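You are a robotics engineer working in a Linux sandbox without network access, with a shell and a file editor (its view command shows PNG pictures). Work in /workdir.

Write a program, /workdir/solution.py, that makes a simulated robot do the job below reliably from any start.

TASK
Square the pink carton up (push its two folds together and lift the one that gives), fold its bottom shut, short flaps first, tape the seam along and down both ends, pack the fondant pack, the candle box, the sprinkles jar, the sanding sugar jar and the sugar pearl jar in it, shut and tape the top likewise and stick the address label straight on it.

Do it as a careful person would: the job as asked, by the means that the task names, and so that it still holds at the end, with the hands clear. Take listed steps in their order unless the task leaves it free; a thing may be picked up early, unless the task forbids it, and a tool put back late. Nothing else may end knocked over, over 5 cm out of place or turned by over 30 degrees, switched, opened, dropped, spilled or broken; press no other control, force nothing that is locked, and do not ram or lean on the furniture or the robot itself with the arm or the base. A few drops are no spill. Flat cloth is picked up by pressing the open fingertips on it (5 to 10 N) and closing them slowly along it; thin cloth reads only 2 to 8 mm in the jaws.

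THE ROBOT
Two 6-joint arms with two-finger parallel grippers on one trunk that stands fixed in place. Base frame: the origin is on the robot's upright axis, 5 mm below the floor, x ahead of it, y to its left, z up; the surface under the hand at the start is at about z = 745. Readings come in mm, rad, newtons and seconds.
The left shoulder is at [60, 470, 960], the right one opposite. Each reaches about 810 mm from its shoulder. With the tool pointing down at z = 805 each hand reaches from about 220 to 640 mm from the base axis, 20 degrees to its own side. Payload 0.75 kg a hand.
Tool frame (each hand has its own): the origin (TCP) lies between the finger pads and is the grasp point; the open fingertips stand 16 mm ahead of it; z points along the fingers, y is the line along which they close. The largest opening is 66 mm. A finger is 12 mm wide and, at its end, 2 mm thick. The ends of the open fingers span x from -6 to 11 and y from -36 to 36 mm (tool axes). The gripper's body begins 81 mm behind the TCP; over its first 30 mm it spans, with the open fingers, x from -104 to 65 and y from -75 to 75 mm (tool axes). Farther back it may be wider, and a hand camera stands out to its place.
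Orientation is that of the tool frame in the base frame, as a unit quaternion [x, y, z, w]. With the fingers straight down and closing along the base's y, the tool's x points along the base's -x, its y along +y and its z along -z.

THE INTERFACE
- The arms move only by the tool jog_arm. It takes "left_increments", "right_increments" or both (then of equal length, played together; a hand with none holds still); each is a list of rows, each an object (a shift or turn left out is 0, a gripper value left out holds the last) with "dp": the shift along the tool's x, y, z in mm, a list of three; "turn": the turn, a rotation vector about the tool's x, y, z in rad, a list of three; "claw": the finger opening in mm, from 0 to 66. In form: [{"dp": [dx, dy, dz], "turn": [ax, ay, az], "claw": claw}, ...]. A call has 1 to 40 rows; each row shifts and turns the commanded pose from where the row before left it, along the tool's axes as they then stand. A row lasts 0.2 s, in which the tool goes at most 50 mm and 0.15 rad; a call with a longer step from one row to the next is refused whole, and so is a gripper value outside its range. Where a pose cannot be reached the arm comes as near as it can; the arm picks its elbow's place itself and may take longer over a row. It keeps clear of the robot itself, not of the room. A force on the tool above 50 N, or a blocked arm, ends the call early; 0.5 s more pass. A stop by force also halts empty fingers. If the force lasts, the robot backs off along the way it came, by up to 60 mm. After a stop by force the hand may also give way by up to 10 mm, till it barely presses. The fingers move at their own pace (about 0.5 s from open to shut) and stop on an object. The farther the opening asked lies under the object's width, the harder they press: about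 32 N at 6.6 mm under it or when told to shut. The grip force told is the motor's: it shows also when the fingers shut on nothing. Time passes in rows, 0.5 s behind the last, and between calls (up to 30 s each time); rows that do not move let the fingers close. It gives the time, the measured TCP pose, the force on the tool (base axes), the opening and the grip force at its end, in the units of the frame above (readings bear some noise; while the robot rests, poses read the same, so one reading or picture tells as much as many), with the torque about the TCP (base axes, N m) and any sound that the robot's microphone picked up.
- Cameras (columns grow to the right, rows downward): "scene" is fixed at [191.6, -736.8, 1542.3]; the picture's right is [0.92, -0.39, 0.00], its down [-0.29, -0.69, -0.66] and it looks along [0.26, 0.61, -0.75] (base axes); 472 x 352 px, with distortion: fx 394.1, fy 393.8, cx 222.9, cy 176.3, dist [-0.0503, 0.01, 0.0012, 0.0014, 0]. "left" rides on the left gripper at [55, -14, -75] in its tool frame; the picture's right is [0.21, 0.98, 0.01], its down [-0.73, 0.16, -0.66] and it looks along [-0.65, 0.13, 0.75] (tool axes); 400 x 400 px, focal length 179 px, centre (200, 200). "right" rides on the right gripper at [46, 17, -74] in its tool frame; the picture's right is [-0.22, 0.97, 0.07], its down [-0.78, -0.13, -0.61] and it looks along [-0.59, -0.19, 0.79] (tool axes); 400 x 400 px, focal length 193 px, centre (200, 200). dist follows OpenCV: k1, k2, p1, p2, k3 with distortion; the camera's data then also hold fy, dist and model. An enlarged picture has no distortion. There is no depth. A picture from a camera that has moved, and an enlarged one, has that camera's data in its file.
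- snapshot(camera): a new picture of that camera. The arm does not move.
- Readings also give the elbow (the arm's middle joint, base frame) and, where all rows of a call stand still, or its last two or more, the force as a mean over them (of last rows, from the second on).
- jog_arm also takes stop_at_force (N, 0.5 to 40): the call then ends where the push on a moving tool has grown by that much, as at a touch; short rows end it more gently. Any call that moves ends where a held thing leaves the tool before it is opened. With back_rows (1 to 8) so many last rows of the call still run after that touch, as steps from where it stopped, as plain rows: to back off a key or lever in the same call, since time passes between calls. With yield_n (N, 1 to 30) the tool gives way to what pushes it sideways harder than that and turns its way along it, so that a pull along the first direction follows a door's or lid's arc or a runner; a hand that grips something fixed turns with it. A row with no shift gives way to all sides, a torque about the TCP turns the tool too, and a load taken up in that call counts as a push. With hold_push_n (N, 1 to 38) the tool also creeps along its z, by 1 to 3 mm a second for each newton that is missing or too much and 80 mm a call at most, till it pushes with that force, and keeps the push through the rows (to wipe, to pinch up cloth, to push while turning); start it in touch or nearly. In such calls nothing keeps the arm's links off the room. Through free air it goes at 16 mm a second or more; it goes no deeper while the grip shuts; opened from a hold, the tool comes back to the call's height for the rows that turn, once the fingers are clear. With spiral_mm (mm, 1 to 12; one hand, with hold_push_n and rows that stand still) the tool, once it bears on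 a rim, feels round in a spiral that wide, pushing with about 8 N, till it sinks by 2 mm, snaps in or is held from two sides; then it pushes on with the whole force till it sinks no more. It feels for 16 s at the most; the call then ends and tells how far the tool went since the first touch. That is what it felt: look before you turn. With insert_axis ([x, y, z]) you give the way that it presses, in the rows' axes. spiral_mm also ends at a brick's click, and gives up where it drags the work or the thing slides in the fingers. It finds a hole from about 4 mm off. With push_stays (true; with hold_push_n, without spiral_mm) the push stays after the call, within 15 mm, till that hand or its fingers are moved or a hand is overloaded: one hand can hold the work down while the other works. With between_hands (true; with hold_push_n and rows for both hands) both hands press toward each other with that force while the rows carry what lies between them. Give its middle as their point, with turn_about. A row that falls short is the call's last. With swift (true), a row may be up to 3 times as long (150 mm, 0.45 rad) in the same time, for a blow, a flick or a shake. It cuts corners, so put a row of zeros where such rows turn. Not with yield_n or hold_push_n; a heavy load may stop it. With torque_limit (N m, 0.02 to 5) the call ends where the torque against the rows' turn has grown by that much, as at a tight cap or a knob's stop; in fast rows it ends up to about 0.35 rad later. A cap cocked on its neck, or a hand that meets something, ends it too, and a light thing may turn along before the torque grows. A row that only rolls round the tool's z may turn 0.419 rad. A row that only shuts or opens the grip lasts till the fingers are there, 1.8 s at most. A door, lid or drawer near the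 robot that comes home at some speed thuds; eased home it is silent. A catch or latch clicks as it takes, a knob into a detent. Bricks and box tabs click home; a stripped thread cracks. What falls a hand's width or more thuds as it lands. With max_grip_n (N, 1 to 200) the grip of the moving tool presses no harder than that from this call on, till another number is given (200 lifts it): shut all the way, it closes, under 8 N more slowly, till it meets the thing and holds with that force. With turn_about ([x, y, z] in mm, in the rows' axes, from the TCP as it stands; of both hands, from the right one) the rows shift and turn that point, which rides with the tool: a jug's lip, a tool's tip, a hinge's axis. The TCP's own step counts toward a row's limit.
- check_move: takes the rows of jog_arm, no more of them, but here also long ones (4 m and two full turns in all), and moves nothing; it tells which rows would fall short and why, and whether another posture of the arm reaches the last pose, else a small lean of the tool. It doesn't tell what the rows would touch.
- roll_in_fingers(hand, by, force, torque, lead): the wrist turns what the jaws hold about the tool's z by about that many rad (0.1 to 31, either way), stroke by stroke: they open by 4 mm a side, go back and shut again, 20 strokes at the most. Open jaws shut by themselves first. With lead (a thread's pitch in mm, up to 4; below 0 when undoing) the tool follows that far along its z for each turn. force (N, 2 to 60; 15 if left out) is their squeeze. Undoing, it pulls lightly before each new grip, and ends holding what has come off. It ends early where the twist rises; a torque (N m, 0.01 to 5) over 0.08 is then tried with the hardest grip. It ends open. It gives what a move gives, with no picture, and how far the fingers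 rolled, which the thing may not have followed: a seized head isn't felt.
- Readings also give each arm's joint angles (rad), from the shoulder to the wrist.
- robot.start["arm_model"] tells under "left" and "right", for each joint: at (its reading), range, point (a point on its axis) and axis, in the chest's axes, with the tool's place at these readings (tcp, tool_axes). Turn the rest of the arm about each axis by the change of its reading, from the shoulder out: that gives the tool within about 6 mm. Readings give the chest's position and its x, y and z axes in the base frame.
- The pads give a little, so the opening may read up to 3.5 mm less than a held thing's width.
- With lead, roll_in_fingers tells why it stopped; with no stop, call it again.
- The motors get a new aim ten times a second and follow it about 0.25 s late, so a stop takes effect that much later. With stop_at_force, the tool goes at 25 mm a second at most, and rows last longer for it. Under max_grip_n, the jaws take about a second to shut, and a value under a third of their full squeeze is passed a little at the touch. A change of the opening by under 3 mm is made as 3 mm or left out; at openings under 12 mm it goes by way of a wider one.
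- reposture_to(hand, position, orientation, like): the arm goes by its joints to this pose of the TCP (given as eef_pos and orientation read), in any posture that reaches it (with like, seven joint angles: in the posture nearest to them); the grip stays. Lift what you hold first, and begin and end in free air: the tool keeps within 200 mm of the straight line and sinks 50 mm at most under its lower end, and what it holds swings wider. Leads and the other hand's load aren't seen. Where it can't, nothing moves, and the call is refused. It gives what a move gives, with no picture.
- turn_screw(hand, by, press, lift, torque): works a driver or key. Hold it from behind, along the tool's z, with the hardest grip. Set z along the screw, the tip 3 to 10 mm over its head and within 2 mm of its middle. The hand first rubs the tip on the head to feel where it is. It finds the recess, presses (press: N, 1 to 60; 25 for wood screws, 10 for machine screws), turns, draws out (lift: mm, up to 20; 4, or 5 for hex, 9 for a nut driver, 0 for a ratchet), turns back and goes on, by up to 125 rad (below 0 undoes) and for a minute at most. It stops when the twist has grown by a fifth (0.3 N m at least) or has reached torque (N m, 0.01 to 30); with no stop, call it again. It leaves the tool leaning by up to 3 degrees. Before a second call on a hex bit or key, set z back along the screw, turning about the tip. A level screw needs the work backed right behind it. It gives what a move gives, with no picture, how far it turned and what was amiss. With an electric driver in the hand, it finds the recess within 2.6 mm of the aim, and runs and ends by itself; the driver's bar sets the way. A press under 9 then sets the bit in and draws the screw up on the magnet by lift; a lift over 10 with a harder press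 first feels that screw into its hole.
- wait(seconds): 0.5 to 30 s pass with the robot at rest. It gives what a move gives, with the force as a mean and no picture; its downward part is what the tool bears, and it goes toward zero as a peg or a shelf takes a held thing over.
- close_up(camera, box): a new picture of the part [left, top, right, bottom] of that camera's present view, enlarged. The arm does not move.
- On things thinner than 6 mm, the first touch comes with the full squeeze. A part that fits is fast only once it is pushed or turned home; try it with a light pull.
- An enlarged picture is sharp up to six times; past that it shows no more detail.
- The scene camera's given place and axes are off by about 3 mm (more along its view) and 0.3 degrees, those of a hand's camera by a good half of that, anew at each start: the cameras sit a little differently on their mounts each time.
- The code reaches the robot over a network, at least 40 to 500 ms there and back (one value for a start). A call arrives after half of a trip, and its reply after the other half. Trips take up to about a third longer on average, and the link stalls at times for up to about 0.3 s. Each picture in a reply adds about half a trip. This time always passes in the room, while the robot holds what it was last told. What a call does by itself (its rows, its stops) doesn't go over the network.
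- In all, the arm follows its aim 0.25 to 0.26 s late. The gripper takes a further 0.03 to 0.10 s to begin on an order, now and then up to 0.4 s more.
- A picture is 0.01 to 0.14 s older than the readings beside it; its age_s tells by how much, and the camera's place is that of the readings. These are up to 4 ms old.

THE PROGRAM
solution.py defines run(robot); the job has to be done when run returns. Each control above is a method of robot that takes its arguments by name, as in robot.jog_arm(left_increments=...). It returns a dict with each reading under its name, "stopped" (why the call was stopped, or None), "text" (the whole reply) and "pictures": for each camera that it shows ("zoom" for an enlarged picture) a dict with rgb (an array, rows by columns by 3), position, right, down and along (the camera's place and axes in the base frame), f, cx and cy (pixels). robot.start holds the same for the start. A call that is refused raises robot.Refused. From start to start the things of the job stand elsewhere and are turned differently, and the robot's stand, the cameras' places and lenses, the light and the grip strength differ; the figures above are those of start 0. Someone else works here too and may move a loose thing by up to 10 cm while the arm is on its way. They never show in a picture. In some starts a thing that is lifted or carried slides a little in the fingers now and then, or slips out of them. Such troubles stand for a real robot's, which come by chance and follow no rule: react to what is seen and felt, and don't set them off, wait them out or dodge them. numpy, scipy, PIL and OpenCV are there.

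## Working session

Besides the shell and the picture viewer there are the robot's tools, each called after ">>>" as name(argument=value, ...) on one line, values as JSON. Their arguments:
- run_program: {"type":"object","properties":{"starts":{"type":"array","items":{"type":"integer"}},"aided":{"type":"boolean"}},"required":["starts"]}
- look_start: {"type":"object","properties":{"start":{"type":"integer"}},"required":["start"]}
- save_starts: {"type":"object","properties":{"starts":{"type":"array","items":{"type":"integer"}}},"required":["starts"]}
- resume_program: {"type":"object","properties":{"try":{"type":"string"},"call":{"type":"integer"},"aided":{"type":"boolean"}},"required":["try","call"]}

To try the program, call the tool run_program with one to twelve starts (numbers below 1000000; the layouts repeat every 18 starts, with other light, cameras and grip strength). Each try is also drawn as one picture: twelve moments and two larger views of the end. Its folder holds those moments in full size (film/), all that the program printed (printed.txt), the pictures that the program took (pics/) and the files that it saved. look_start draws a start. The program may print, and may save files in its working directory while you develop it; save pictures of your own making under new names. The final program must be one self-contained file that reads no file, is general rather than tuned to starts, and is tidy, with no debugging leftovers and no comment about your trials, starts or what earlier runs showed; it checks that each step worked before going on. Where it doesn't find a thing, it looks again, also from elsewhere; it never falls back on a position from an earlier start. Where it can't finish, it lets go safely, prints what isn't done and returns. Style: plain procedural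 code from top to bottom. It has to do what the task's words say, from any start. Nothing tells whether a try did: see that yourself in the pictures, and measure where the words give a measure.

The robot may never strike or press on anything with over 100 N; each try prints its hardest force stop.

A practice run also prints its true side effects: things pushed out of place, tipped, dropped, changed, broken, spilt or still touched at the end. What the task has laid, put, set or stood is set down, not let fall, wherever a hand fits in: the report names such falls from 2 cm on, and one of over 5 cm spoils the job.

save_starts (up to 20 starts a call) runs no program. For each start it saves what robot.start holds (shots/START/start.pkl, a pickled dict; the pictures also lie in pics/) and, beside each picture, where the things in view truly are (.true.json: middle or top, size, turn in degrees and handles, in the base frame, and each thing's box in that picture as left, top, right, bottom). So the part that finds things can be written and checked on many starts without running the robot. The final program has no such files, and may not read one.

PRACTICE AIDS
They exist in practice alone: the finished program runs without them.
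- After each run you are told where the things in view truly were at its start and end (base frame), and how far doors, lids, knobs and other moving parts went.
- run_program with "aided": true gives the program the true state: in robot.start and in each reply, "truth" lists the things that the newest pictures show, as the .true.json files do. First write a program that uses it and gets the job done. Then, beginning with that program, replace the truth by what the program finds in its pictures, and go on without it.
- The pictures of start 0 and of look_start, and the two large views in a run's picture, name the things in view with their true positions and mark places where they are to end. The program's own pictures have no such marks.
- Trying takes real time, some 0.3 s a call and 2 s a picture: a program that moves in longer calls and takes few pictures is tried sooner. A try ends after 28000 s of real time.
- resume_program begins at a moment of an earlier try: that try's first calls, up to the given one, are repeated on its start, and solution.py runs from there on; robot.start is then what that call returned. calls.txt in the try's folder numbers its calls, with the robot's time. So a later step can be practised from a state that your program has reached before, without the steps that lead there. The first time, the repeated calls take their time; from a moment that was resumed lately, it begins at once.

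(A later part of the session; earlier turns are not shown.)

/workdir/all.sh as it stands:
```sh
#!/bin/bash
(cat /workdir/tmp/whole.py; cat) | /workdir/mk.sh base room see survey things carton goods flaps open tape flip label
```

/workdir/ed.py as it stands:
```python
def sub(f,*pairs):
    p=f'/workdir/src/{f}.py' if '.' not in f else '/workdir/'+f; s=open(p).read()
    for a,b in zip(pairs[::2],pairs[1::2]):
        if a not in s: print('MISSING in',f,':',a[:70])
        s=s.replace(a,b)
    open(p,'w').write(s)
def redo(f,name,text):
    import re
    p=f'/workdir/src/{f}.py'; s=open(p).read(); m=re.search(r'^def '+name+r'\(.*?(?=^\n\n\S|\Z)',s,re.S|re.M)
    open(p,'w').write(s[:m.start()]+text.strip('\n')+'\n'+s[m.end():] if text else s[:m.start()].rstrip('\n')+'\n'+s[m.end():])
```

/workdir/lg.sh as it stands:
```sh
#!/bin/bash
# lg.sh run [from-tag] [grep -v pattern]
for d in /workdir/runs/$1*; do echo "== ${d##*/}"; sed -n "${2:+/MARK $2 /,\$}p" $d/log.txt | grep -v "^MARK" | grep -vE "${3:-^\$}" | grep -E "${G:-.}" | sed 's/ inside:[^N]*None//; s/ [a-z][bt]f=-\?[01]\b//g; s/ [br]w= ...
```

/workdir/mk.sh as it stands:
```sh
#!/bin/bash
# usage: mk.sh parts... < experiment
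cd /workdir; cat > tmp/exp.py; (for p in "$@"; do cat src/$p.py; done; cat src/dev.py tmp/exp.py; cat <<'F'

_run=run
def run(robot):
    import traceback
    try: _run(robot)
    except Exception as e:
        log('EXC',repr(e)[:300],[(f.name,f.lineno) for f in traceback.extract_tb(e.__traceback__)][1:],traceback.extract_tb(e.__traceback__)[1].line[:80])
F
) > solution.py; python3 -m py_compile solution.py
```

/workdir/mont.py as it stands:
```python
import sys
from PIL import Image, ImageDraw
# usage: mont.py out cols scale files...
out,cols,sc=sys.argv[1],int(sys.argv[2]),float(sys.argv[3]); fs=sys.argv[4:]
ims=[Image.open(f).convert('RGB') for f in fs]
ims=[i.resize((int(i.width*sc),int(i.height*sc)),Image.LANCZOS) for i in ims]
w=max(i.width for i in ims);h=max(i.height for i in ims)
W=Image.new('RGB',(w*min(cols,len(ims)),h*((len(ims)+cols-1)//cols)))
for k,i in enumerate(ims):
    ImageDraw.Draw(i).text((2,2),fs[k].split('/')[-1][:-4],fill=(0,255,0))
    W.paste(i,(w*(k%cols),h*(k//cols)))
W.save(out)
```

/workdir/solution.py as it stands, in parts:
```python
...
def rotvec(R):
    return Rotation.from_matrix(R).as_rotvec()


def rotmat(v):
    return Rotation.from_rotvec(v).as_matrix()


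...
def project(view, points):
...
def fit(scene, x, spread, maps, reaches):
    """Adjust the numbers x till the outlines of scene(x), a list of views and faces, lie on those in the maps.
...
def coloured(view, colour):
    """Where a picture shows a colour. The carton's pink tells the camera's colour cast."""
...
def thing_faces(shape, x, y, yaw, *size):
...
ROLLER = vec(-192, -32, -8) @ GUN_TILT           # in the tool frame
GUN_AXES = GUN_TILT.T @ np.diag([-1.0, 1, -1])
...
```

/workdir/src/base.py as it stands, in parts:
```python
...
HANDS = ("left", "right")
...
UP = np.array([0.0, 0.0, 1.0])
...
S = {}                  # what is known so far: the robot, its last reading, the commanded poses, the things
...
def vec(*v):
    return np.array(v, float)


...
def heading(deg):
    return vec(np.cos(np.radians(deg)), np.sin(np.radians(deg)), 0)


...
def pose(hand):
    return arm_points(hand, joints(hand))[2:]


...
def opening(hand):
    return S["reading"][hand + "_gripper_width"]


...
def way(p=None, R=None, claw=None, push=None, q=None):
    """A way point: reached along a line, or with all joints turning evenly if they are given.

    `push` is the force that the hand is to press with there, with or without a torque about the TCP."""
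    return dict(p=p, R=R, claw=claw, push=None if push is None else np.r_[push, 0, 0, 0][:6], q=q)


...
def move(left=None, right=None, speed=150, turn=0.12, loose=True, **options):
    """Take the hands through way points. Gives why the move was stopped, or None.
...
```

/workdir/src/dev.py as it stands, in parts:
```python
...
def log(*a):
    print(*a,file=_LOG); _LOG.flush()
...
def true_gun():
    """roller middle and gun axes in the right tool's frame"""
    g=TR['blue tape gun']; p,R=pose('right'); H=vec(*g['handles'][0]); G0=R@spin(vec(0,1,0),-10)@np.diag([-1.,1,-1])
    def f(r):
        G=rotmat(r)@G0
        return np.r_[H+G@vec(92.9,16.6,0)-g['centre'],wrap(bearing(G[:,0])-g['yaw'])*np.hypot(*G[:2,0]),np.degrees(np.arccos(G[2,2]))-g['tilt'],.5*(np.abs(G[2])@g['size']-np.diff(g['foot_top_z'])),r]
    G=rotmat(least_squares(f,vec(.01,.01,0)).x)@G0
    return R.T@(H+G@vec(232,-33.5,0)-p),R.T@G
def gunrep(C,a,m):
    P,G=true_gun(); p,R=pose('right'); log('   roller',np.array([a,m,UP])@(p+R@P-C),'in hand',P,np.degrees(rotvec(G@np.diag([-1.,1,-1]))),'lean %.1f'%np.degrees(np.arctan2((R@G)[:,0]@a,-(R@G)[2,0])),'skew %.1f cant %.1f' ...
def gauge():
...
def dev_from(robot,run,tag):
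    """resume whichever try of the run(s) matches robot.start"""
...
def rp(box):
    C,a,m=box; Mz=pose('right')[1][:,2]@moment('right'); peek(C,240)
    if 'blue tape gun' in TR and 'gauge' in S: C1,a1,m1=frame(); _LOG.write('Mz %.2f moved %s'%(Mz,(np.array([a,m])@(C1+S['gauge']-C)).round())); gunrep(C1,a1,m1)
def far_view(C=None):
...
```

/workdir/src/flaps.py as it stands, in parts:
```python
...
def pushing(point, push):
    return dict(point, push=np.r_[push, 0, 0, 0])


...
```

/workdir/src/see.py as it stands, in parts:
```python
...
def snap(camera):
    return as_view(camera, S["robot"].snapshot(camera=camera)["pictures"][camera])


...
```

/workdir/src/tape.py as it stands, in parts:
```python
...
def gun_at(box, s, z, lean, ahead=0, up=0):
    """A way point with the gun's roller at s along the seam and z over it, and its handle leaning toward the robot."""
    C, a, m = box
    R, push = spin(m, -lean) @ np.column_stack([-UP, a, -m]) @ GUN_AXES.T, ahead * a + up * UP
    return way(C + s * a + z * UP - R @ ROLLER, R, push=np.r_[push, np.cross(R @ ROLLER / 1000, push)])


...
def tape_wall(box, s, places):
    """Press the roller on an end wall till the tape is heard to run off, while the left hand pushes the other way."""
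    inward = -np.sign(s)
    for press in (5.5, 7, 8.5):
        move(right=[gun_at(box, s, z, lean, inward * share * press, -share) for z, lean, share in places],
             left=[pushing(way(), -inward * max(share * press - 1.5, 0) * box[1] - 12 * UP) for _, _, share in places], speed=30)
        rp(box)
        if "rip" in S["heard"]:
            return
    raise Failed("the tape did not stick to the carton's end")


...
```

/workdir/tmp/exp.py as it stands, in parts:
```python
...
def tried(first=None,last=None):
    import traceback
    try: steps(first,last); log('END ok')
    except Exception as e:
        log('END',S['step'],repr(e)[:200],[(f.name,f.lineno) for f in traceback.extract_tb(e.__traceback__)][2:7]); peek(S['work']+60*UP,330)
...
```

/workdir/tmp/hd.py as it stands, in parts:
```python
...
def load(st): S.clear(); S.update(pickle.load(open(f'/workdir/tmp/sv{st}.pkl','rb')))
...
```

>>> resume_program(try="093_start6", call=125, aided=true)

```text
start 6: the program ran to its end; ended at 328 s after 58 calls; force stops 0; side effects: none; picture: runs/106_start6/film.png
truly, at the start (base frame, mm): pink carton middle [432.0, -75.0, 740.0], turned -91.0 degrees; fondant pack middle [306.0, 216.0, 754.0], turned 5.0 degrees; pink carton inside top [387.0, -74.0, 817.0], turned -91.0 degrees; candle box middle [445.0, 245.0, 751.0], turned 86.0 degrees; sprinkles jar middle [333.0, 128.0, 772.0], turned -109.0 degrees; sanding sugar jar middle [458.0, 92.0, 772.0], turned 113.0 degrees; sugar pearl jar middle [368.0, 320.0, 772.0], turned 46.0 degrees; address label middle [582.0, 206.0, 813.0], turned -80.0 degrees; pink carton left bottom flap middle [348.0, -38.0, 747.0], turned to 0.0 degrees (shut 90.0, open 0.0); pink carton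 front bottom flap middle [343.0, -73.0, 740.0], turned to 0.0 degrees (shut 90.0, open 0.0); pink carton back bottom flap middle [339.0, -223.0, 749.0], turned to 0.0 degrees (shut 90.0, open 0.0); pink carton left wall middle [433.0, -40.0, 747.0], turned to 2.0 degrees (shut 90.0, open 0.0); pink carton back wall middle [428.0, -225.0, 749.0], turned to 178.0 degrees (shut 90.0, open 0.0); pink carton left top flap middle [518.0, -42.0, 747.0], turned to 0.0 degrees (shut 90.0, open 0.0); pink carton front top flap middle [521.0, -78.0, 740.0], turned to 0.0 degrees (shut 90.0, open 0.0); label feeder middle [608.0, 210.0, 776.0], turned -80.0 degrees
truly, at the end (base frame, mm): pink carton middle [417.0, -226.0, 865.0], turned -12.0 degrees; fondant pack middle [306.0, 216.0, 754.0], turned 5.0 degrees; candle box middle [445.0, 245.0, 751.0], turned 86.0 degrees; sprinkles jar middle [333.0, 128.0, 772.0], turned -109.0 degrees; sanding sugar jar middle [458.0, 92.0, 772.0], turned 113.0 degrees; sugar pearl jar middle [368.0, 320.0, 772.0], turned 46.0 degrees; address label middle [582.0, 206.0, 813.0], turned -80.0 degrees; pink carton front bottom flap middle [423.0, -198.0, 941.0], turned to 47.0 degrees (shut 90.0, open 0.0); pink carton left bottom flap middle [361.0, -135.0, 914.0], turned to 87.0 degrees (shut 90.0, open 0.0); pink carton back bottom flap middle [443.0, -105.0, 938.0], turned to 53.2 degrees (shut 90.0, open 0.0); pink carton back wall middle [450.0, -75.0, 865.0], turned to 90.5 degrees (shut 90.0, open 0.0); pink carton right bottom flap middle [505.0, -166.0, 913.0], turned to 88.5 degrees (shut 90.0, open 0.0); pink carton left wall middle [324.0, -127.0, 865.0], turned to 89.5 degrees (shut 90.0, open 0.0); pink carton back top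 flap middle [450.0, -76.0, 776.0], turned to 1.5 degrees (shut 90.0, open 0.0); pink carton right wall middle [543.0, -174.0, 865.0], turned to 89.5 degrees (shut 90.0, open 0.0); pink carton left top flap middle [324.0, -127.0, 780.0], turned to -0.0 degrees (shut 90.0, open 0.0)
truly, parts that move: pink carton left bottom flap turns from 90 (shut) to 0 (open) degrees: 0 at the start, 0 to 90 on the way, 87 at the end; pink carton front bottom flap turns from 90 (shut) to 0 (open) degrees: 0 at the start, 0 to 90.3 on the way, 47 at the end; pink carton back bottom flap turns from 90 (shut) to 0 (open) degrees: 0 at the start, -1.2 to 90.3 on the way, 53.2 at the end; pink carton left wall turns from 90 (shut) to 0 (open) degrees: 2 at the start, 2 to 92.4 on the way, 89.5 at the end; pink carton back wall turns from 90 (shut) to 0 (open) degrees: 178 at the start, 87.6 to 178 on the way, 90.5 at the end; pink carton left top flap turns from 90 (shut) to 0 (open) degrees: 0 at the start, 0 to 0 on the way, -0 at the end; pink carton front top flap turns from 90 (shut) to 0 (open) degrees: 0 at the start, -0.2 to 1.3 on the way, -0.2 at the end; pink carton right bottom flap turns from 90 (shut) to 0 (open) degrees: 90 at the start, 88.5 to 90.3 on the way, 88.5 at the end
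```

```bash
cd /workdir && W=150 ./lg.sh 106 "" "seen|swing|restate"
```

```text
== 106_start6
[127] crease | l p[331 -90 906] e[9 2 0] F[2 -1 8] w65.9 | r p[343 -214 904] e[-1 -2 -2] F[0 -2 12] w65.9
[130] carton [425 -163 -12 89 90 88 90 88] err [-1.3 2 -0.6] 88 in 0.84 out 0.00 [34 41 73]
[130] TRUE bbf=90 fbf=90 lbf=90 rbf=90 lw=88 carton:[414 -240 865] y-11 t90
[134] hold | l p[314 -125 906] e[-3 -1 0] F[-4 10 15] w65.9 | r p[342 -212 904] e[-1 -1 -2] F[0 -1 10] w65.9
[135] TRUE bbf=84 fbf=90 lbf=90 lw=89 carton:[413 -238 865] y-11 t90
[141] carton [423 -162 -11 89 86 86 89 88] err [-0 0.8 0.3] 89 in 0.89 out 0.01 [25 75 65]
[141] TRUE bbf=84 fbf=90 lbf=90 rbf=90 lw=89 carton:[413 -239 865] y-11 t90
[148] gun | r p[553 -467 763] e[1 0 1] F[-14 -1 7] w21.8
[152] TRUE bbf=84 fbf=90 lbf=90 lw=89 carton:[413 -239 865] y-11 t90
Mz -0.10 moved [0 -1] roller [146.1 0.4 -33.9] in hand [-176.9 -24.5 -71.6] [-1.9 -20.6 -0.1] lean -7.4 skew -1.8 cant 1.2
 [153] heard: rip
[154] TRUE bbf=84 fbf=90 lbf=90 lw=89 carton:[413 -239 865] y-11 t90
Mz -0.89 moved [0 -1] roller [127.2 15.3 -44.9] in hand [-182.2 -5.4 -65.6] [-1.8 -18.4 -5.8] lean -5.4 skew -1.2 cant -1.1
[159] TRUE bbf=84 fbf=90 lbf=90 lw=89 carton:[413 -240 865] y-11 t90
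Mz 0.16 moved [0 -2] roller [143.5 17.7 26.3] in hand [-184.9 -11.9 -60.1] [-1.2 -16.6 -3.5] lean -1.6 skew -1.4 cant -3.2
[161] TRUE bbf=90 fbf=90 lbf=90 lw=89 carton:[413 -240 865] y-11 t90
Mz 0.27 moved [0 -2] roller [46.7 31.5 18.4] in hand [-187.6 -22.1 -46.9] [-4.9 -13.4 -1.1] lean 0.9 skew -5.6 cant -7.0
[164] TRUE bbf=90 fbf=53 lbf=90 rbf=90 lw=88 carton:[403 -232 865] y-13 t90
Mz 0.27 moved [-6 3] roller [46.1 27.5 17.8] in hand [-187 -25.6 -48 ] [-1.1 -13.1 0.2] lean -0.3 skew 0.7 cant -7.2
 [165] heard: snap
[167] TRUE bbf=90 fbf=49 lbf=90 rbf=90 lw=88 carton:[404 -231 865] y-13 t90
Mz 0.67 moved [-6 5] roller [-129.3 8.7 -24.7] in hand [-193.1 -28.3 -57.8] [-1.1 -15.4 0.8] lean 55.5 skew 5.3 cant -3.0
 [168] heard: rip
[169] TRUE bbf=90 fbf=49 lbf=90 rbf=90 lw=92 carton:[420 -232 865] y-12 t90
Mz 0.78 moved [3 7] roller [-127.9 11.8 -58.7] in hand [-188.6 -57.3 -51.4] [-1.5 -14.1 9 ] lean 47.2 skew 3.5 cant -4.1
 [170] heard: snap
[171] TRUE bbf=90 fbf=47 lbf=90 rbf=90 btf=2 lw=92 carton:[422 -231 865] y-12 t90
Mz -0.08 moved [4 8] roller [-220.7 14.6 68.8] in hand [-182.8 -52.6 -47.8] [-0 -13 8.7] lean -8.3 skew 1.5 cant -7.8
[178] TRUE bbf=53 fbf=47 lbf=87 rbf=88 btf=2 lw=90 carton:[417 -226 865] y-12 t90
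[182] carton [427 -150 -12 90 89 90 84 90] err [-1 -0 -0.1] 90 in 0.86 out 0.12 [48 72 74]
[182] TRUE bbf=53 fbf=47 lbf=87 rbf=88 btf=2 lw=90 carton:[417 -226 865] y-12 t90
[182] carton [427 -150 -12 90 89 90 84 90] err [-1 -0 -0.1] 90 in 0.86 out 0.12 [48 72 74]
[182] TRUE bbf=53 fbf=47 lbf=87 rbf=88 btf=2 lw=90 carton:[417 -226 865] y-12 t90
END flip Failed('the carton does not stand as it should') [('turn_over', 1541), ('see_carton', 894), ('locate_carton', 887)]
[183] TRUE bbf=53 fbf=47 lbf=87 rbf=88 btf=2 lw=90 carton:[417 -226 865] y-12 t90
bshut=137 pre=152 anchor=164 cut=173 btaped=178 btape=178 
```

```bash
cd /workdir && for d in $(grep -l "in hand" runs/*/log.txt | tail -22); do echo -n "${d:5:11} "; grep "in hand" $d | python3 -c "
import sys,re
o=[]
for l in sys.stdin:
    m=re.search(r'roller \[(.*?)\] in hand \[(.*?)\] \[(.*?)\](.*cant (\S+))?',l); r=[float(x) for x in m[1].split()]; t=[float(x) for x in m[3].split()]
    o.append('(%d,%d|%.0f c%s)'%(r[0],r[1],t[1],m[5] and round(float(m[5]))))
print(' '.join(o[:9]))"; done
```

```text
039_start6/ (431,-280|-15 cNone) (143,-1|-15 cNone) (75,23|-5 cNone) (54,-2|-4 cNone) (-89,30|-4 cNone) (-64,42|-2 cNone) (-62,43|-2 cNone) (-61,47|-2 cNone) (-61,51|-3 cNone)
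040_start6/ (121,0|-14 cNone) (70,21|-6 cNone) (49,-3|-4 cNone) (-79,29|-4 cNone) (-78,31|-4 cNone) (-58,35|-3 cNone) (-53,39|-2 cNone) (-49,44|-3 cNone) (-49,48|-3 cNone)
041_start6/ (86,4|-14 cNone) (66,1|-14 cNone) (-97,-7|-15 cNone) (-103,-8|-14 cNone) (-95,-4|-16 cNone) (-61,18|-7 cNone) (-55,19|-7 cNone) (-48,25|-7 cNone) (-42,26|-7 cNone)
042_start6/ (-142,-6|-14 cNone) (-132,-6|-14 cNone) (-127,-6|-14 cNone) (-127,-7|-14 cNone) (-130,-4|-15 cNone) (-138,-3|-16 cNone) (-144,-4|-17 cNone)
043_start6/ (-143,-6|-14 cNone) (-134,-6|-14 cNone) (-125,-5|-14 cNone) (-124,-9|-15 cNone) (-124,-9|-15 cNone) (-124,-10|-15 cNone) (-129,-7|-15 cNone) (-135,-4|-16 cNone)
060_start6/ (132,17|-20 cNone) (119,10|-16 cNone) (70,17|-15 cNone) (-73,7|-22 cNone) (-200,-14|-26 cNone)
061_start6/ (131,13|-20 cNone) (73,11|-18 cNone) (71,8|-19 cNone) (-134,10|-18 cNone) (-203,1|-19 cNone)
062_start6/ (118,13|-19 cNone) (119,11|-19 cNone) (119,12|-19 cNone) (119,12|-19 cNone) (117,12|-19 cNone) (117,9|-19 cNone) (102,11|-19 cNone) (83,13|-18 cNone) (79,10|-18 cNone)
075_start0/ (146,4|-21 cNone) (83,7|-20 cNone) (81,11|-20 cNone) (-125,1|-21 cNone) (-199,6|-21 cNone)
087_start3/ (135,0|-22 cNone) (84,4|-20 cNone) (83,0|-21 cNone) (-126,-1|-21 cNone) (-205,3|-19 cNone)
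093_start6/ (145,-5|-20 cNone) (97,-9|-20 cNone) (84,0|-19 cNone) (-104,-11|-22 cNone) (-178,-11|-22 cNone)
094_start6/ (150,-3|-20 cNone) (132,-1|-20 cNone) (144,2|-20 cNone) (77,-1|-20 cNone) (76,-1|-20 cNone) (-86,-2|-20 cNone) (-122,-3|-21 cNone) (-186,-8|-21 cNone)
095_start6/ (127,0|-20 cNone) (121,1|-20 cNone) (111,5|-20 cNone) (105,8|-20 cNone) (96,10|-20 cNone) (86,16|-20 cNone) (86,15|-20 cNone) (86,17|-20 cNone) (86,19|-20 cNone)
096_start6/ (139,-8|-21 cNone) (127,-5|-20 cNone) (126,-2|-19 cNone) (126,-2|-19 cNone) (125,-2|-19 cNone) (126,-3|-19 cNone) (126,-2|-18 cNone) (127,0|-17 cNone) (126,1|-16 cNone)
097_start6/ (128,-1|-19 cNone) (128,-1|-19 cNone) (128,0|-19 cNone) (126,0|-19 cNone) (127,-2|-20 cNone) (128,-1|-19 cNone) (136,-4|-19 cNone) (142,-4|-19 cNone) (149,-4|-19 cNone)
098_start6/ (126,-2|-20 cNone) (125,-3|-20 cNone) (127,-2|-20 cNone) (126,-3|-20 cNone) (128,-4|-20 cNone) (126,-4|-20 cNone) (128,-3|-20 cNone) (127,-2|-20 cNone) (128,-3|-19 cNone)
099_start6/ (128,-3|-20 c0) (127,-6|-20 c0) (136,-7|-20 c0) (144,-3|-20 c1) (150,-5|-20 c0) (158,-3|-20 c0) (128,1|-20 c0) (126,7|-20 c0) (126,9|-20 c0)
100_start6/ (128,1|-20 c0) (127,12|-20 c0) (127,22|-20 c0) (128,-3|-20 c0)
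101_start6/ (144,11|-20 c0) (128,16|-19 c0) (128,31|-18 c-1) (127,-4|-18 c-2)
104_start6/ (126,-2|-20 c0) (127,-2|-20 c0) (127,0|-20 c0) (127,-2|-20 c0) (128,-2|-20 c0) (128,2|-20 c0) (126,1|-20 c-1) (127,2|-20 c-1) (154,-5|-20 c0)
105_start6/ (143,-2|-21 c1) (127,12|-18 c-1) (145,17|-17 c-3) (48,26|-14 c-6) (46,23|-14 c-6) (-129,21|-15 c-4) (-128,29|-13 c-5) (-128,28|-12 c-5) (-127,28|-12 c-5)
106_start6/ (146,0|-21 c1) (127,15|-18 c-1) (143,17|-17 c-3) (46,31|-13 c-7) (46,27|-13 c-7) (-129,8|-15 c-3) (-127,11|-14 c-4) (-220,14|-13 c-8)
```

```bash
cd /workdir && cat > tmp/gr.py <<'E'
import sys,pickle
f=open(f'/workdir/runs/{sys.argv[1]}/rec.pkl','rb'); o=[]
try:
    while 1:
        r=pickle.load(f)
        if int(sys.argv[2])<=r[0]<=int(sys.argv[3]) and 'right_grip_force' in r[3]: o.append(f"{r[0]}:{r[3]['right_gripper_width']}/{r[3]['right_grip_force']:.0f}")
except EOFError: print(*o)
E
python3 tmp/gr.py 106_start6 148 174; python3 tmp/gr.py 094_start6 143 170; for r in 099 104 100; do grep -E "in hand|heard" runs/${r}_start6/log.txt | sed 's/moved \[[^]]*\]//; s/in hand \[[^]]*\]//; s/  */ /g; s/lean.*//' | head -12; echo; done; python3 mont.py tmp/a.png 2 1.0 runs/106_start6/p0154.png runs/106_start6/p0161.png
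```

```text
148:21.8/27 149:21.8/25 150:21.8/26 151:21.8/26 153:22.8/26 155:22.4/26 156:22.4/26 157:22.4/26 158:22.4/27 160:21.8/26 162:21.8/26 163:21.8/26 165:21.7/26 166:21.8/26 168:23.9/26 170:23.8/26 172:23.7/26 173:23.7/26 174:23.7/26
143:44.9/0 144:21.8/26 145:21.7/26 146:21.7/26 147:21.7/26 149:21.8/26 151:21.8/26 152:21.8/26 153:21.8/26 154:21.8/26 155:21.8/26 157:21.8/26 159:21.7/26 160:21.7/26 162:21.7/26 164:21.8/26 166:21.8/26 168:21.8/26 169:21.8/26 170:21.8/26
(0, 3) Mz -0.56 roller [128.5 -3.1 -36.2] [ -0.1 -20.3 -1.5] 
 [179] heard: rip
(0, 6) Mz -0.51 roller [127.1 -6.6 -25.7] [ 2.1 -20.4 -0.8] 
135 Mz 0.03 roller [136. -7.4 -29.3] [ 0.1 -20.4 -1.5] 
142 Mz -0.04 roller [144.1 -3.8 -30.1] [ -1.8 -20.1 -2.3] 
149 Mz -0.02 roller [150.4 -5.4 -29.8] [ 1.2 -20.2 -1.5] 
158 Mz -0.04 roller [158.9 -3.6 -30.3] [ 0.2 -20.1 -1.2] 
(6, 0) Mz -0.59 roller [128.4 1.6 -36.3] [ 0.8 -20.1 -1.9] 
(12, 0) Mz -0.53 roller [126.9 7.9 -27. ] [ 0.3 -20.3 -1.8] 
(18, 0) Mz -0.54 roller [126.8 9.7 -24.4] [ -0.8 -20.2 -1.9] 
(0, -4) Mz -0.53 roller [127.9 -2.7 -33.2] [ 0. -20.3 -2.1] 
(0, -8) Mz -0.52 roller [129.9 -1.9 -32.5] [ -1.5 -20.3 -2.5] 

 roller [126.5 -2.6 -11.2] [ 0.2 -19.7 0.8] 
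 roller [127.3 -2. -10.9] [ 0.6 -19.8 0.1] 
 roller [127.3 0.3 -11.1] [ -1.5 -19.7 -0.8] 
 roller [127.5 -2.5 -10.7] [ 1.2 -19.6 -1.1] 
 [188] heard: rip
 roller [128.3 -2.6 -11.4] [ 2. -19.6 -1.7] 
 roller [128.1 2.7 -16.3] [ -0.4 -19.7 -2.1] 
 roller [126.7 1.9 -25.5] [ 1.2 -19.6 -1.2] 
 roller [127.7 2.5 -34.2] [ 1.4 -19.6 -1.6] 
 [196] heard: snap
 roller [154.4 -5. -34. ] [ -0.8 -19.8 -2. ] 
 roller [128.1 2.7 -51.5] [ 1.4 -19.6 -1.6] 

(0, 0) Mz -0.61 cy 0.2 roller [128. 1.9 -18.6] [ 0.2 -20.1 -1.2] 
(10, 0) Mz -0.53 cy 0.1 roller [127. 12.5 -21.6] [ 0.3 -19.8 -2.2] 
(20, 0) Mz -0.62 cy 0.4 roller [127.7 22.9 -23.6] [ -1.1 -19.8 -3. ] 
 [193] heard: rip
(-10, 0) Mz -0.51 cy 0.0 roller [128. -3.1 -17.2] [ -2.1 -19.5 -3.6] 
```

View /workdir/tmp/a.png

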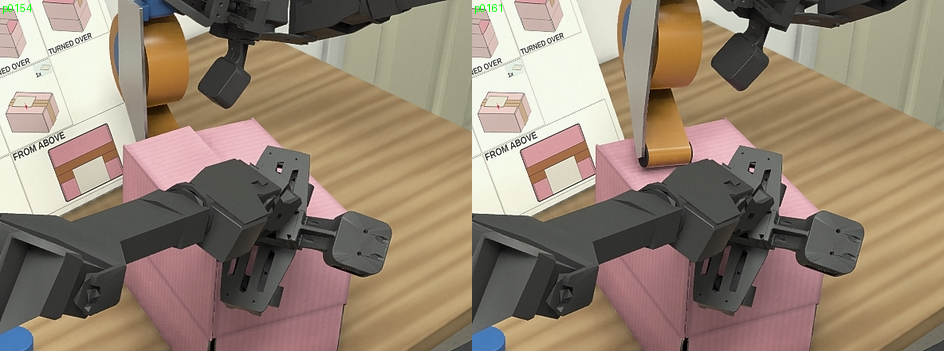

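```bash
cd /workdir && cat src/see.py && sed -n 1,75p src/things.py
```

```text
# ---------------------------------------------------------------- pictures

def with_tints(view):
    """Add each pixel's brightness and its tint: red and blue against green, which shade hardly changes."""
    smooth = cv2.GaussianBlur(view["rgb"].astype(np.float32), (0, 0), 0.7)
    level = np.log(smooth + 4)
    return dict(view, smooth=smooth, tint=level[..., ::2] - level[..., 1:2], light=smooth.max(2))


def as_view(camera, picture):
    """A picture with its camera's place; a hand's camera is noted by its place on the hand and the arm's joints."""
    view = dict(camera=camera, rgb=picture["rgb"], f=picture["f"], fy=picture.get("fy", picture["f"]),
                cx=picture["cx"] - 0.5, cy=picture["cy"] - 0.5, dist=picture.get("dist"))
    p, R = np.array(picture["position"], float), np.column_stack([picture[key] for key in ("right", "down", "along")])
    if camera in HANDS:
        tcp, axes = read_pose(camera)
        p, R, view["q"] = axes.T @ (p + S["base"][camera] - tcp), axes.T @ R, joints(camera) - S["offset"][camera]
    return placed(with_tints(dict(view, mount=(p, R))))


def placed(view):
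    """The view with its camera put where the calibration says that it is."""
    camera = view["camera"]
    p, R = view["mount"][0] + S["mount"][camera][:3], rotmat(S["mount"][camera][3:]) @ view["mount"][1]
    if camera in HANDS:
        tcp, axes = arm_points(camera, view["q"] + S["offset"][camera])[2:]
        p, R = tcp + axes @ p, axes @ R
    return dict(view, eye=p, axes=R)


def snap(camera):
    return as_view(camera, S["robot"].snapshot(camera=camera)["pictures"][camera])


def project(view, points):
    d = (points - view["eye"]) @ view["axes"]
    x, y = np.moveaxis(np.clip(d[..., :2] / np.maximum(d[..., 2:], 1), -20, 20), -1, 0)
    if view["dist"] is not None:
        k1, k2, p1, p2, k3 = view["dist"]
        r = np.minimum(x * x + y * y, 1.5)
        gain = 1 + r * (k1 + r * (k2 + r * k3))
        x, y = x * gain + 2 * p1 * x * y + p2 * (r + 2 * x * x), y * gain + p1 * (r + 2 * y * y) + 2 * p2 * x * y
    return np.stack([view["cx"] + view["f"] * x, view["cy"] + view["fy"] * y], -1)


def sample(image, pixels):
    """The image's values at a table of pixel places, NaN outside it."""
    return cv2.remap(np.asarray(image, np.float32), pixels.astype(np.float32), None, cv2.INTER_LINEAR,
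                     borderValue=(np.nan,) * 4)


def looking(p, target, roll):
    """A way point from which a hand's camera sees the target in the part of its picture that the fingers leave free."""
    line = target - p
    return way(p, aim(line, x=spin(line, roll) @ vec(-1, 0, -1)) @ spin(vec(0, 1, 0), 18), 66)


def likeness(view, tint, spread):
    """For each pixel, how like its tint is to the one given: from 0 to 1."""
    return np.exp(-0.5 * (((view["tint"] - tint) / spread) ** 2).sum(2)).astype(np.float32)


def swollen(mask, pixels):
    return cv2.dilate(mask.astype(np.uint8), np.ones((2 * pixels + 1,) * 2, np.uint8)) > 0


def blackish(view):
    """Where the picture shows broad, nearly black things such as the robot itself."""
    return swollen(~swollen(view["light"] > 88, 4), 7)


def pink(view, shade=0.0):
    """How pink each pixel is; card that stands in its own shade looks redder by `shade`."""
    return np.where(blackish(view), np.nan, likeness(view, S["pink"][view["camera"]] + (shade, 0), (0.12 + shade, 0.08)))


# ---------------------------------------------------------------- fitting shapes to pictures

def rims(faces):
    """Points along the edges of four-cornered faces."""
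    t = np.linspace(0.06, 0.94, 8)[:, None]
    return faces[:, :, None] * (1 - t) + np.roll(faces, -1, 1)[:, :, None] * t


def covered(view, faces):
    """The pixels that the faces cover."""
    mask = np.zeros(view["light"].shape, np.uint8)
    for ring in project(view, np.concatenate([faces[:, :, None], rims(faces)], 2)):
        cv2.fillPoly(mask, [np.round(ring.reshape(-1, 2) * 8).astype(np.int32)], 1, shift=3)
    return mask


def outline(view, faces, shown, reach):
    """Seek the faces' outline in the map `shown`, up to `reach` pixels from where it is expected.

    Gives which of the points along the edges were found, where, and the outline's normals there."""
    pixels = project(view, rims(faces))
    along = np.gradient(pixels, axis=2)
    normal = along[..., ::-1] * (1, -1) / np.maximum(np.linalg.norm(along, axis=-1, keepdims=True), 1e-6)
    inward = project(view, 0.95 * rims(faces) + 0.05 * faces.mean(1)[:, None, None]) - pixels
    normal = (normal * np.where((normal * inward).sum(-1, keepdims=True) > 0, -1, 1)).reshape(-1, 1, 2)
    pixels = pixels.reshape(-1, 1, 2)
    free = sample(covered(view, faces), pixels + normal * vec(2.5, 4)[:, None]).sum(1) < 0.3
    side = int(4 + reach * 0.6)
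    steps = 0.5 * np.arange(-2 * reach - side, 2 * reach + side + 1)
    profile = sample(shown, pixels + normal * steps[:, None])
    means = np.lib.stride_tricks.sliding_window_view(profile, side, 1).mean(2)
    drop = np.nan_to_num(means[:, :-side - 1] - means[:, side + 1:])
    best = (drop * (1 - 0.3 * (steps[side:-side] / reach) ** 2)).argmax(1)
    found = np.flatnonzero(free & (drop[np.arange(len(best)), best] > 0.5))
    if not len(found):
        return found, np.zeros((0, 2)), np.zeros((0, 2))
    at, normal = pixels[found] + normal[found] * steps[side + best[found], None, None], normal[found]
    for _ in range(2):
        colours = np.nan_to_num(sample(view["smooth"], at + normal * np.linspace(-3, 3, 13)[:, None])) + 1
        inside, outside = colours[:, :2].mean(1), colours[:, -2:].mean(1)
        own = inside - outside * ((inside * outside).sum(1) / (outside * outside).sum(1))[:, None]
        share = np.einsum("nkc,nc->nk", colours[:, 2:-2], own) / ((own * own).sum(1, keepdims=True) + 1)
        at = at + normal * 0.5 * (np.clip(share, 0, 1) - 0.5).sum(1)[:, None, None]
    return found, at[:, 0], normal[:, 0]


def fit(scene, x, spread, maps, reaches):
    """Adjust the numbers x till the outlines of scene(x), a list of views and faces, lie on those in the maps.

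    `spread` tells how far each number may be off at first. Gives the numbers, how far they may still be off, and for
    each view how many points agree."""
    first, spread = np.array(x, float), np.array(spread, float)
    change = np.zeros(len(first))
    for reach in reaches:
        edges = [outline(view, faces, shown, reach) for (view, faces), shown in zip(scene(first + spread * change), maps)]

        def misses(trial):
            return [((project(view, rims(faces).reshape(-1, 3)[found]) - at) * normal).sum(1)
                    for (view, faces), (found, at, normal) in zip(scene(first + spread * trial), edges)]

        miss, step = np.concatenate(misses(change)), np.zeros(len(first))
        J = np.column_stack([(np.concatenate(misses(change + nudge)) - miss) / 1e-3 for nudge in 1e-3 * np.eye(len(first))])
        for scale in reach * vec(1, 0.5, 0.3, 0.25, 0.25):
            weight = 1 / (scale ** 2 + (miss + J @ step) ** 2) / 3
            certainty = J.T @ (weight[:, None] * J) + np.eye(len(first))
            step = -np.linalg.solve(certainty, J.T @ (weight * miss) + change)
        change += step
    S["edges"] = edges, misses(change)
    return (first + spread * change, spread * np.sqrt(np.diag(np.linalg.inv(certainty))),
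            np.array([(np.abs(miss) < 1.5).sum() for miss in misses(change)]))


# ---------------------------------------------------------------- finding the things on the table

# The colour, shape, usual size and spread of the size of each thing.
KINDS = {"leaflet": ("white", "sheet", (40, 420, 2), (0.01, 0.01, 0.01)),
         "label": ("white", "sheet", (114, 76, 74.5), (0.01, 0.01, 1)), "gun": ("blue", "gun", (128, 20, 43.5), (0.01, 0.01, 0.01)),
         "fondant pack": ("green", "box", (76, 45, 32), (5, 4, 3)), "candle box": ("yellow", "box", (79, 42, 25), (5, 4, 3)),
         "red jar": ("red", "jar", (45, 45, 69), (3, 0.01, 6)), "blue jar": ("blue", "jar", (45, 45, 69), (3, 0.01, 6)),
         "white jar": ("white", "jar", (45, 45, 69), (3, 0.01, 6))}


def coloured(view, colour):
    """Where a picture shows a colour. The carton's pink tells the camera's colour cast."""
    cast = S["pink"][view["camera"]] - (0.32, 0.06)
    red, blue = np.moveaxis(view["tint"] - cast, -1, 0)
    wood = S["wood"][view["camera"]] - cast
    mask = {"red": (red > 0.62) & (blue > -0.3), "blue": blue - red > 0.4, "green": (red < -0.1) & (blue < -0.1),
            "yellow": (np.abs(red - 0.1) < 0.18) & (blue < min(wood[1] - 0.22, -0.6)),
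            "white": (np.hypot(red, blue) < 0.12) & (view["light"] > 0.8 * S["bright"][view["camera"]])}[colour]
    mask = (mask & (view["light"] > 55)).astype(np.uint8)
    for patch in cv2.findContours(cv2.morphologyEx(mask, cv2.MORPH_CLOSE, np.ones((5, 5))), cv2.RETR_LIST, cv2.CHAIN_APPROX_SIMPLE)[0]:
        if colour in ("green", "yellow"):
            cv2.fillConvexPoly(mask, cv2.convexHull(patch), 1)
    if colour == "white":
        mask = cv2.morphologyEx(mask, cv2.MORPH_CLOSE, np.ones((5, 5)))
    return mask.astype(np.float32)


def prisms(shape, length, width, height):
    """The parts of a thing that bear its colour: each one's outline from above, its foot and its top."""
    square, circle = vec((1, 1), (-1, 1), (-1, -1), (1, -1)) / 2, 0.51 * np.array([heading(deg)[:2] for deg in range(0, 360, 30)])
    return {"sheet": [(square * (length, width), height - 0.2, height)], "box": [(square * (length, width), 0, height)],
            "jar": [(circle * length, height - 14, height)],
            "gun": [(square * (length, width) + (4, 0), 14.5, height), (circle * 75 + (132, 27), 54, 55)]}[shape]


def thing_faces(shape, x, y, yaw, *size):
    faces = []
    for ring, foot, top in prisms(shape, *size):
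        low, high = np.insert(ring, 2, foot, 1), np.insert(ring, 2, top, 1)
        faces += [(low[i - 1], low[i], high[i], high[i - 1]) for i in range(len(ring))]
        faces += [(high[i], high[i + 1], high[-i - 2], high[-i - 1]) for i in range(len(ring) // 2 - 1)]
    return np.array(faces) @ spin(UP, yaw).T + (x, y, S["table"])


def note(name, numbers):
    """Keep a thing's place, turn and size, and the room that it takes."""
    numbers[2] = numbers[2] if name == "gun" else wrap(numbers[2], 180)
    numbers[4] = numbers[3] if "jar" in name else numbers[4]
    S["seen"][name] = numbers
    foot, axes, (length, width, height) = vec(*numbers[:2], S["table"]), spin(UP, numbers[2]), numbers[3:]
    middle, size = {"leaflet": ((50, 0, 130), (10, 420, 297)), "label": ((14, 0, 37.5), (142, 120, 75)),
                    "gun": ((132, 27, 29), (112, 112, 58))}.get(name, ((0, 0, height / 2), (length + 1.5, width + 1.5, height)))
    S["things"][name] = block(foot + axes @ middle, axes @ spin(vec(0, 1, 0), 26 * (name == "leaflet")), size, "jar" in name or name == "gun")
    if name == "gun":
        S["things"]["handle"] = block(foot + 29 * UP, axes, (122, 22, 30))
        S["things"]["roller"] = block(foot + axes @ (195, -25, 29), axes, (105, 45, 58))


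def seek(name, views, within=140):
    """Look for a thing in the views, so far from where it was last seen. Tells whether it was found."""
    colour, shape, size, spread = KINDS[name]
    last = S["seen"].get(name)
    if last is not None:
        size, spread = last[3:], (0.01, 0.01, 0.01)
    grid, maps = plan_grid(S["table"] + size[2] - 3), [coloured(view, colour) for view in views]
    plans = np.array([sample(np.where(blackish(view) & (shown == 0) & (name != "label"), np.nan, shown), project(view, grid))
                      for view, shown in zip(views, maps)])
    plan = np.float32(np.nansum(plans, 0) / (np.isfinite(plans).sum(0) + 0.2))
    allowed = S["top"] & (last is None or np.linalg.norm(grid[..., :2] - last[:2], axis=2) < within)
    if colour == "white" and name != "leaflet":
        allowed &= gaps(grid, [S["things"]["leaflet"]]) > 25
    places = []
    for yaw in range(-90, {"jar": -89, "gun": 270}.get(shape, 90), 10):
```

```bash
cd /workdir && ./all.sh <<'E'
def run(robot):
    dev_from(robot,'106_start','pre'); box=(vec(*S['standing'][:2],S['table']+S['height']),heading(S['standing'][2]),heading(S['standing'][2]+90))
    def pics(k):
        vs=[snap(c) for c in HANDS]; rp(box); pickle.dump((vs,pose('right'),true_gun()),open(f'g{k}.pkl','wb'))
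    pics(0)
    for k,press in enumerate((3,3.5,4,4.5,5,5.5,6.5,7.5)):
        move(right=[gun_at(box,125,-31,-7,-share*press,-share) for share in ((0.2,.6,1,1) if k==0 else (1,1))],left=pushing(way(),(press-1.5)*box[1]-12*UP),speed=30)
        log(press,opening('right')); rp(box)
    move(left=pushing(way(),-12*UP),right=[gun_at(box,*p) for p in ((126,-31,-7),(128,-10,-7),(133,2,-7),(130,44,-5),(103,44,0))],speed=40); pics(1)
E
```

```text
(no output)
```

>>> resume_program(try="106_start6", call=152, aided=true)

```text
start 6: the program ran to its end; ended at 285 s after 23 calls; force stops 0; side effects: order carton back bottom is still touched; order carton front bottom is still touched; order gun is still touched; picture: runs/107_start6/film.png
truly, at the start (base frame, mm): pink carton middle [432.0, -75.0, 740.0], turned -91.0 degrees; fondant pack middle [306.0, 216.0, 754.0], turned 5.0 degrees; pink carton inside top [387.0, -74.0, 817.0], turned -91.0 degrees; candle box middle [445.0, 245.0, 751.0], turned 86.0 degrees; sprinkles jar middle [333.0, 128.0, 772.0], turned -109.0 degrees; sanding sugar jar middle [458.0, 92.0, 772.0], turned 113.0 degrees; sugar pearl jar middle [368.0, 320.0, 772.0], turned 46.0 degrees; address label middle [582.0, 206.0, 813.0], turned -80.0 degrees; pink carton left bottom flap middle [348.0, -38.0, 747.0], turned to 0.0 degrees (shut 90.0, open 0.0); pink carton front bottom flap middle [343.0, -73.0, 740.0], turned to 0.0 degrees (shut 90.0, open 0.0); pink carton back bottom flap middle [339.0, -223.0, 749.0], turned to 0.0 degrees (shut 90.0, open 0.0); pink carton left wall middle [433.0, -40.0, 747.0], turned to 2.0 degrees (shut 90.0, open 0.0); pink carton back wall middle [428.0, -225.0, 749.0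], turned to 178.0 degrees (shut 90.0, open 0.0); pink carton left top flap middle [518.0, -42.0, 747.0], turned to 0.0 degrees (shut 90.0, open 0.0); pink carton front top flap middle [521.0, -78.0, 740.0], turned to 0.0 degrees (shut 90.0, open 0.0); label feeder middle [608.0, 210.0, 776.0], turned -80.0 degrees
truly, at the end (base frame, mm): pink carton middle [416.0, -238.0, 865.0], turned -11.0 degrees; fondant pack middle [306.0, 216.0, 754.0], turned 5.0 degrees; pink carton inside top [431.0, -163.0, 909.0], turned -11.0 degrees; candle box middle [445.0, 245.0, 751.0], turned 86.0 degrees; sprinkles jar middle [333.0, 128.0, 772.0], turned -109.0 degrees; sanding sugar jar middle [458.0, 92.0, 772.0], turned 113.0 degrees; sugar pearl jar middle [368.0, 320.0, 772.0], turned 46.0 degrees; address label middle [582.0, 206.0, 813.0], turned -80.0 degrees; pink carton left bottom flap middle [359.0, -149.0, 911.0], turned to 90.0 degrees (shut 90.0, open 0.0); pink carton left wall middle [321.0, -142.0, 865.0], turned to 89.5 degrees (shut 90.0, open 0.0); blue tape gun middle [586.0, -186.0, 1086.0], turned 76.0 degrees; pink carton back bottom flap middle [439.0, -125.0, 919.0], turned to 84.3 degrees (shut 90.0, open 0.0); pink carton front bottom flap middle [423.0, -201.0, 915.0], turned to 90.3 degrees (shut 90.0, open 0.0); pink carton left top flap middle [321.0, -142.0, 780.0], turned to -0.0 degrees (shut 90.0, open 0.0); pink carton back wall middle [446.0, -87.0, 865.0], turned to 90.5 degrees (shut 90.0, open 0.0); pink carton back top flap middle [446.0, -87.0, 776.0], turned to -0.1 degrees (shut 90.0, open 0.0)
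truly, parts that move: pink carton left bottom flap turns from 90 (shut) to 0 (open) degrees: 0 at the start, 0 to 90 on the way, 90 at the end; pink carton front bottom flap turns from 90 (shut) to 0 (open) degrees: 0 at the start, 0 to 90.3 on the way, 90.3 at the end; pink carton back bottom flap turns from 90 (shut) to 0 (open) degrees: 0 at the start, -1.2 to 90.3 on the way, 84.3 at the end; pink carton left wall turns from 90 (shut) to 0 (open) degrees: 2 at the start, 2 to 89.5 on the way, 89.5 at the end; pink carton back wall turns from 90 (shut) to 0 (open) degrees: 178 at the start, 90.5 to 178 on the way, 90.5 at the end; pink carton left top flap turns from 90 (shut) to 0 (open) degrees: 0 at the start, 0 to 0 on the way, -0 at the end; pink carton front top flap turns from 90 (shut) to 0 (open) degrees: 0 at the start, 0 to 1.3 on the way, 0.1 at the end; pink carton right bottom flap turns from 90 (shut) to 0 (open) degrees: 90 at the start, 90 to 90.3 on the way, 90.3 at the end
```

```bash
cd /workdir && W=150 ./lg.sh 107 "" "TRUE|restate"; ls runs/107_start6/p*.png | tr '\n' ' ' | sed 's/runs.107_start6.//g'; python3 mont.py tmp/a.png 4 0.75 $(ls runs/107_start6/p*.png | head -2) $(ls runs/107_start6/p*.png | tail -3 | head -2)
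```

```text
== 107_start6
Mz -0.10 moved [0 -1] roller [146.1 1.3 -33.9] in hand [-177.2 -25 -70.9] [-2.5 -20.6 -0.1] lean -7.4 skew -2.5 cant 1.2
3 21.8
Mz -0.82 moved [0 -1] roller [126.6 1.6 -40.6] in hand [-177.5 -20.4 -71 ] [0.5 -19.9 -0.9] lean -7.8 skew 0.3 cant 0.1
 [158] heard: rip
3.5 22.0
Mz -0.79 moved [0 -2] roller [128 3.8 -41.4] in hand [-178.7 -17 -70.2] [0.3 -19.7 -2 ] lean -7.1 skew 0.3 cant 0.0
4 22.3
Mz -0.90 moved [1 -2] roller [126.8 5.2 -41.5] in hand [-179.1 -15.3 -69.4] [-0.6 -19.6 -2.7] lean -7.1 skew -0.5 cant -0.0
4.5 22.3
Mz -0.84 moved [0 -2] roller [127.2 7.6 -42.8] in hand [-180.4 -12.4 -68.2] [-1.4 -19.1 -3.6] lean -6.7 skew -1.3 cant -0.2
5 22.7
Mz -0.92 moved [0 -2] roller [128.3 11.6 -43 ] in hand [-180.6 -6.5 -67.7] [-0.4 -18.8 -5.2] lean -5.5 skew 0.3 cant -1.0
5.5 22.8
Mz -0.89 moved [1 -2] roller [126.1 10.6 -43.6] in hand [-181.2 -6.4 -68.2] [0.9 -18.6 -5 ] lean -6.0 skew 1.5 cant -1.2
6.5 23.2
Mz -1.01 moved [2 -1] roller [126.4 16.4 -44.5] in hand [-183.6 -1 -63.8] [-2.1 -17.7 -7.1] lean -4.9 skew -1.4 cant -1.8
7.5 23.7
Mz -1.10 moved [2 -0] roller [126.2 22.2 -47.1] in hand [-185.3 5.4 -59.8] [-3.2 -16.5 -9.1] lean -3.9 skew -2.6 cant -2.8
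Mz 0.17 moved [2 0] roller [108.3 29.4 34.1] in hand [-190.8 -19.6 -42 ] [-4 -11.5 -1.8] lean 0.8 skew -5.2 cant -8.0

p0153.png p0154.png p0155.png p0157.png p0159.png p0161.png p0163.png p0165.png p0167.png p0169.png p0171.png p0173.png p0174.png p0175.png 
```

View /workdir/tmp/a.png

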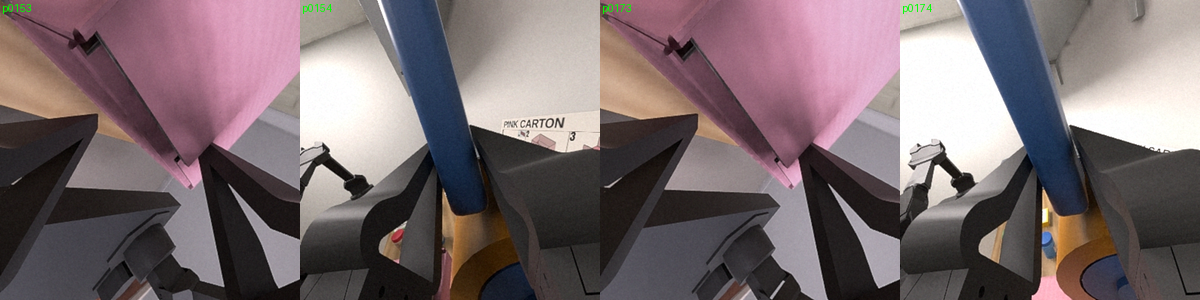

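```bash
cd /workdir && cat > tmp/gf.py <<'E'
import os,sys; os.chdir('/tmp')
exec(open('/workdir/solution.py').read())
S.update(pickle.load(open('/workdir/runs/106_start6/state_pre.pkl','rb'))[1])
def seat(n):
    Q=rotmat(np.radians(n[3:])); return Q@ROLLER+n[:3],Q@GUN_AXES
ims=[]
for k in (0,1):
    vs,ps,(P,G)=pickle.load(open(f'/workdir/runs/107_start6/g{k}.pkl','rb')); v=vs[1]
    tcp,axes=ps
    for size in ((128,20,43.5),(128,22,43.5)):
      for nf in (5,None):
        faces=thing_faces('gun',0,0,0,*size)-(232,-33.5,S['table']+29)
        faces=faces[:nf]
        def scene(n):
            r,A=seat(n); return [(v,tcp+(r+faces@A.T)@axes.T)]
        n,d,ag=fit(scene,np.zeros(6),(6,1,4,1.5,6,5),[coloured(v,'blue')],(20,14,8,4,2))
        print(k,size,nf,n,d,ag,seat(n)[0],'true',P,np.degrees(rotvec(G@GUN_AXES.T)))
    faces=thing_faces('gun',0,0,0,*size)-(232,-33.5,S['table']+29)
    im=v['rgb'].copy()
    for ring in project(v,scene(n)[0][1]): cv2.polylines(im,[ring.round().astype(np.int32)],True,(0,255,0),1)
    for ring in project(v,tcp+(P+faces@G.T)@axes.T): cv2.polylines(im,[ring.round().astype(np.int32)],True,(255,0,0),1)
    ims.append(im)
cv2.imwrite('/workdir/tmp/a.png',np.hstack(ims)[:,:,::-1])
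E
python3 -W ignore tmp/gf.py
```

```text
0 (128, 20, 43.5) 5 [-1.  -0.8  1.4  0.3 -2.7  0.9] [5.1 0.4 2.4 0.5 1.9 0.5] [14] [-174.6  -35.1  -80.1] true [-177.2  -25.   -70.9] [-2.4 -0.6 -0.5]
0 (128, 20, 43.5) None [-1.  -0.8  1.4  0.3 -2.7  0.9] [5.1 0.4 2.4 0.5 1.9 0.5] [14] [-174.6  -35.1  -80.1] true [-177.2  -25.   -70.9] [-2.4 -0.6 -0.5]
0 (128, 22, 43.5) 5 [-3.  -0.5  2.7  0.6 -6.3 -0.3] [5.2 0.7 2.7 0.6 2.3 0.7] [11] [-171.8  -30.8  -89.8] true [-177.2  -25.   -70.9] [-2.4 -0.6 -0.5]
0 (128, 22, 43.5) None [-3.  -0.5  2.7  0.6 -6.3 -0.3] [5.2 0.7 2.7 0.6 2.3 0.7] [11] [-171.8  -30.8  -89.8] true [-177.2  -25.   -70.9] [-2.4 -0.6 -0.5]
1 (128, 20, 43.5) 5 [ 2.2 -0.1  1.7  0.4  1.5 -4.6] [2.8 0.8 1.5 1.4 2.2 1.1] [16] [-179.3  -17.3  -66.9] true [-190.8  -19.6  -42. ] [-3.6  8.5 -2.4]
1 (128, 20, 43.5) None [ 1.6 -0.2  1.9  0.2  1.1 -4.7] [2.9 0.8 1.6 1.4 2.2 1.1] [14] [-179.6  -17.2  -67.8] true [-190.8  -19.6  -42. ] [-3.6  8.5 -2.4]
1 (128, 22, 43.5) 5 [ 0.2 -0.1  2.5  0.4 -2.2 -5.4] [2.9 0.8 1.6 1.4 2.1 1.1] [11] [-176.7  -14.9  -77.6] true [-190.8  -19.6  -42. ] [-3.6  8.5 -2.4]
1 (128, 22, 43.5) None [ 1.9  0.4  1.8  0.1 -4.5 -6.3] [0.8 0.3 0.4 0.9 0.5 0.7] [18] [-171.9  -12.2  -85.3] true [-190.8  -19.6  -42. ] [-3.6  8.5 -2.4]
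```

View /workdir/tmp/a.png

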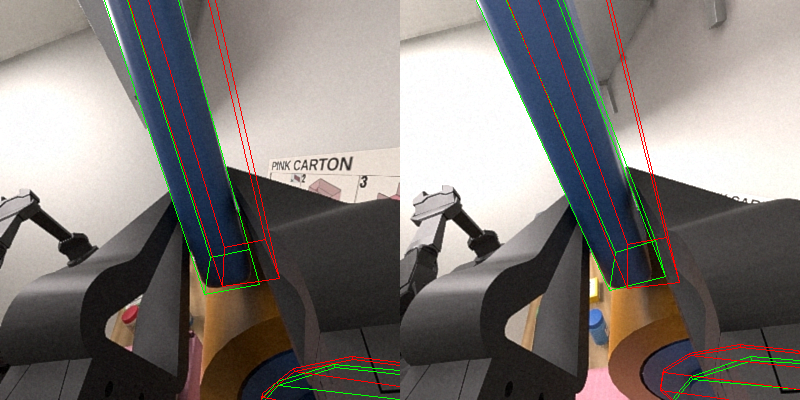

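```bash
cd /workdir && python3 - <<'E'
from ed import *
sub('tape','for press in (5.5, 7, 8.5):','for press in (3, 3.5, 4, 4.7, 5.5, 6.5, 8):')
sub('dev',"return R.T@(H+G@vec(232,-33.5,0)-p),R.T@G","return R.T@(H+S['gauge']+G@vec(232,-33.5,0)-p),R.T@G","gunrep(C1,a1,m1)","gunrep(C1+S['gauge'],a1,m1)",
"'in hand',P,np.degrees","'in hand',(P-ROLLER).round(),np.degrees")
E
./all.sh <<'E'
def run(robot):
    dev_from(robot,'106_start','bshut'); tried('btape','set2')
E
```

```text
(no output)
```

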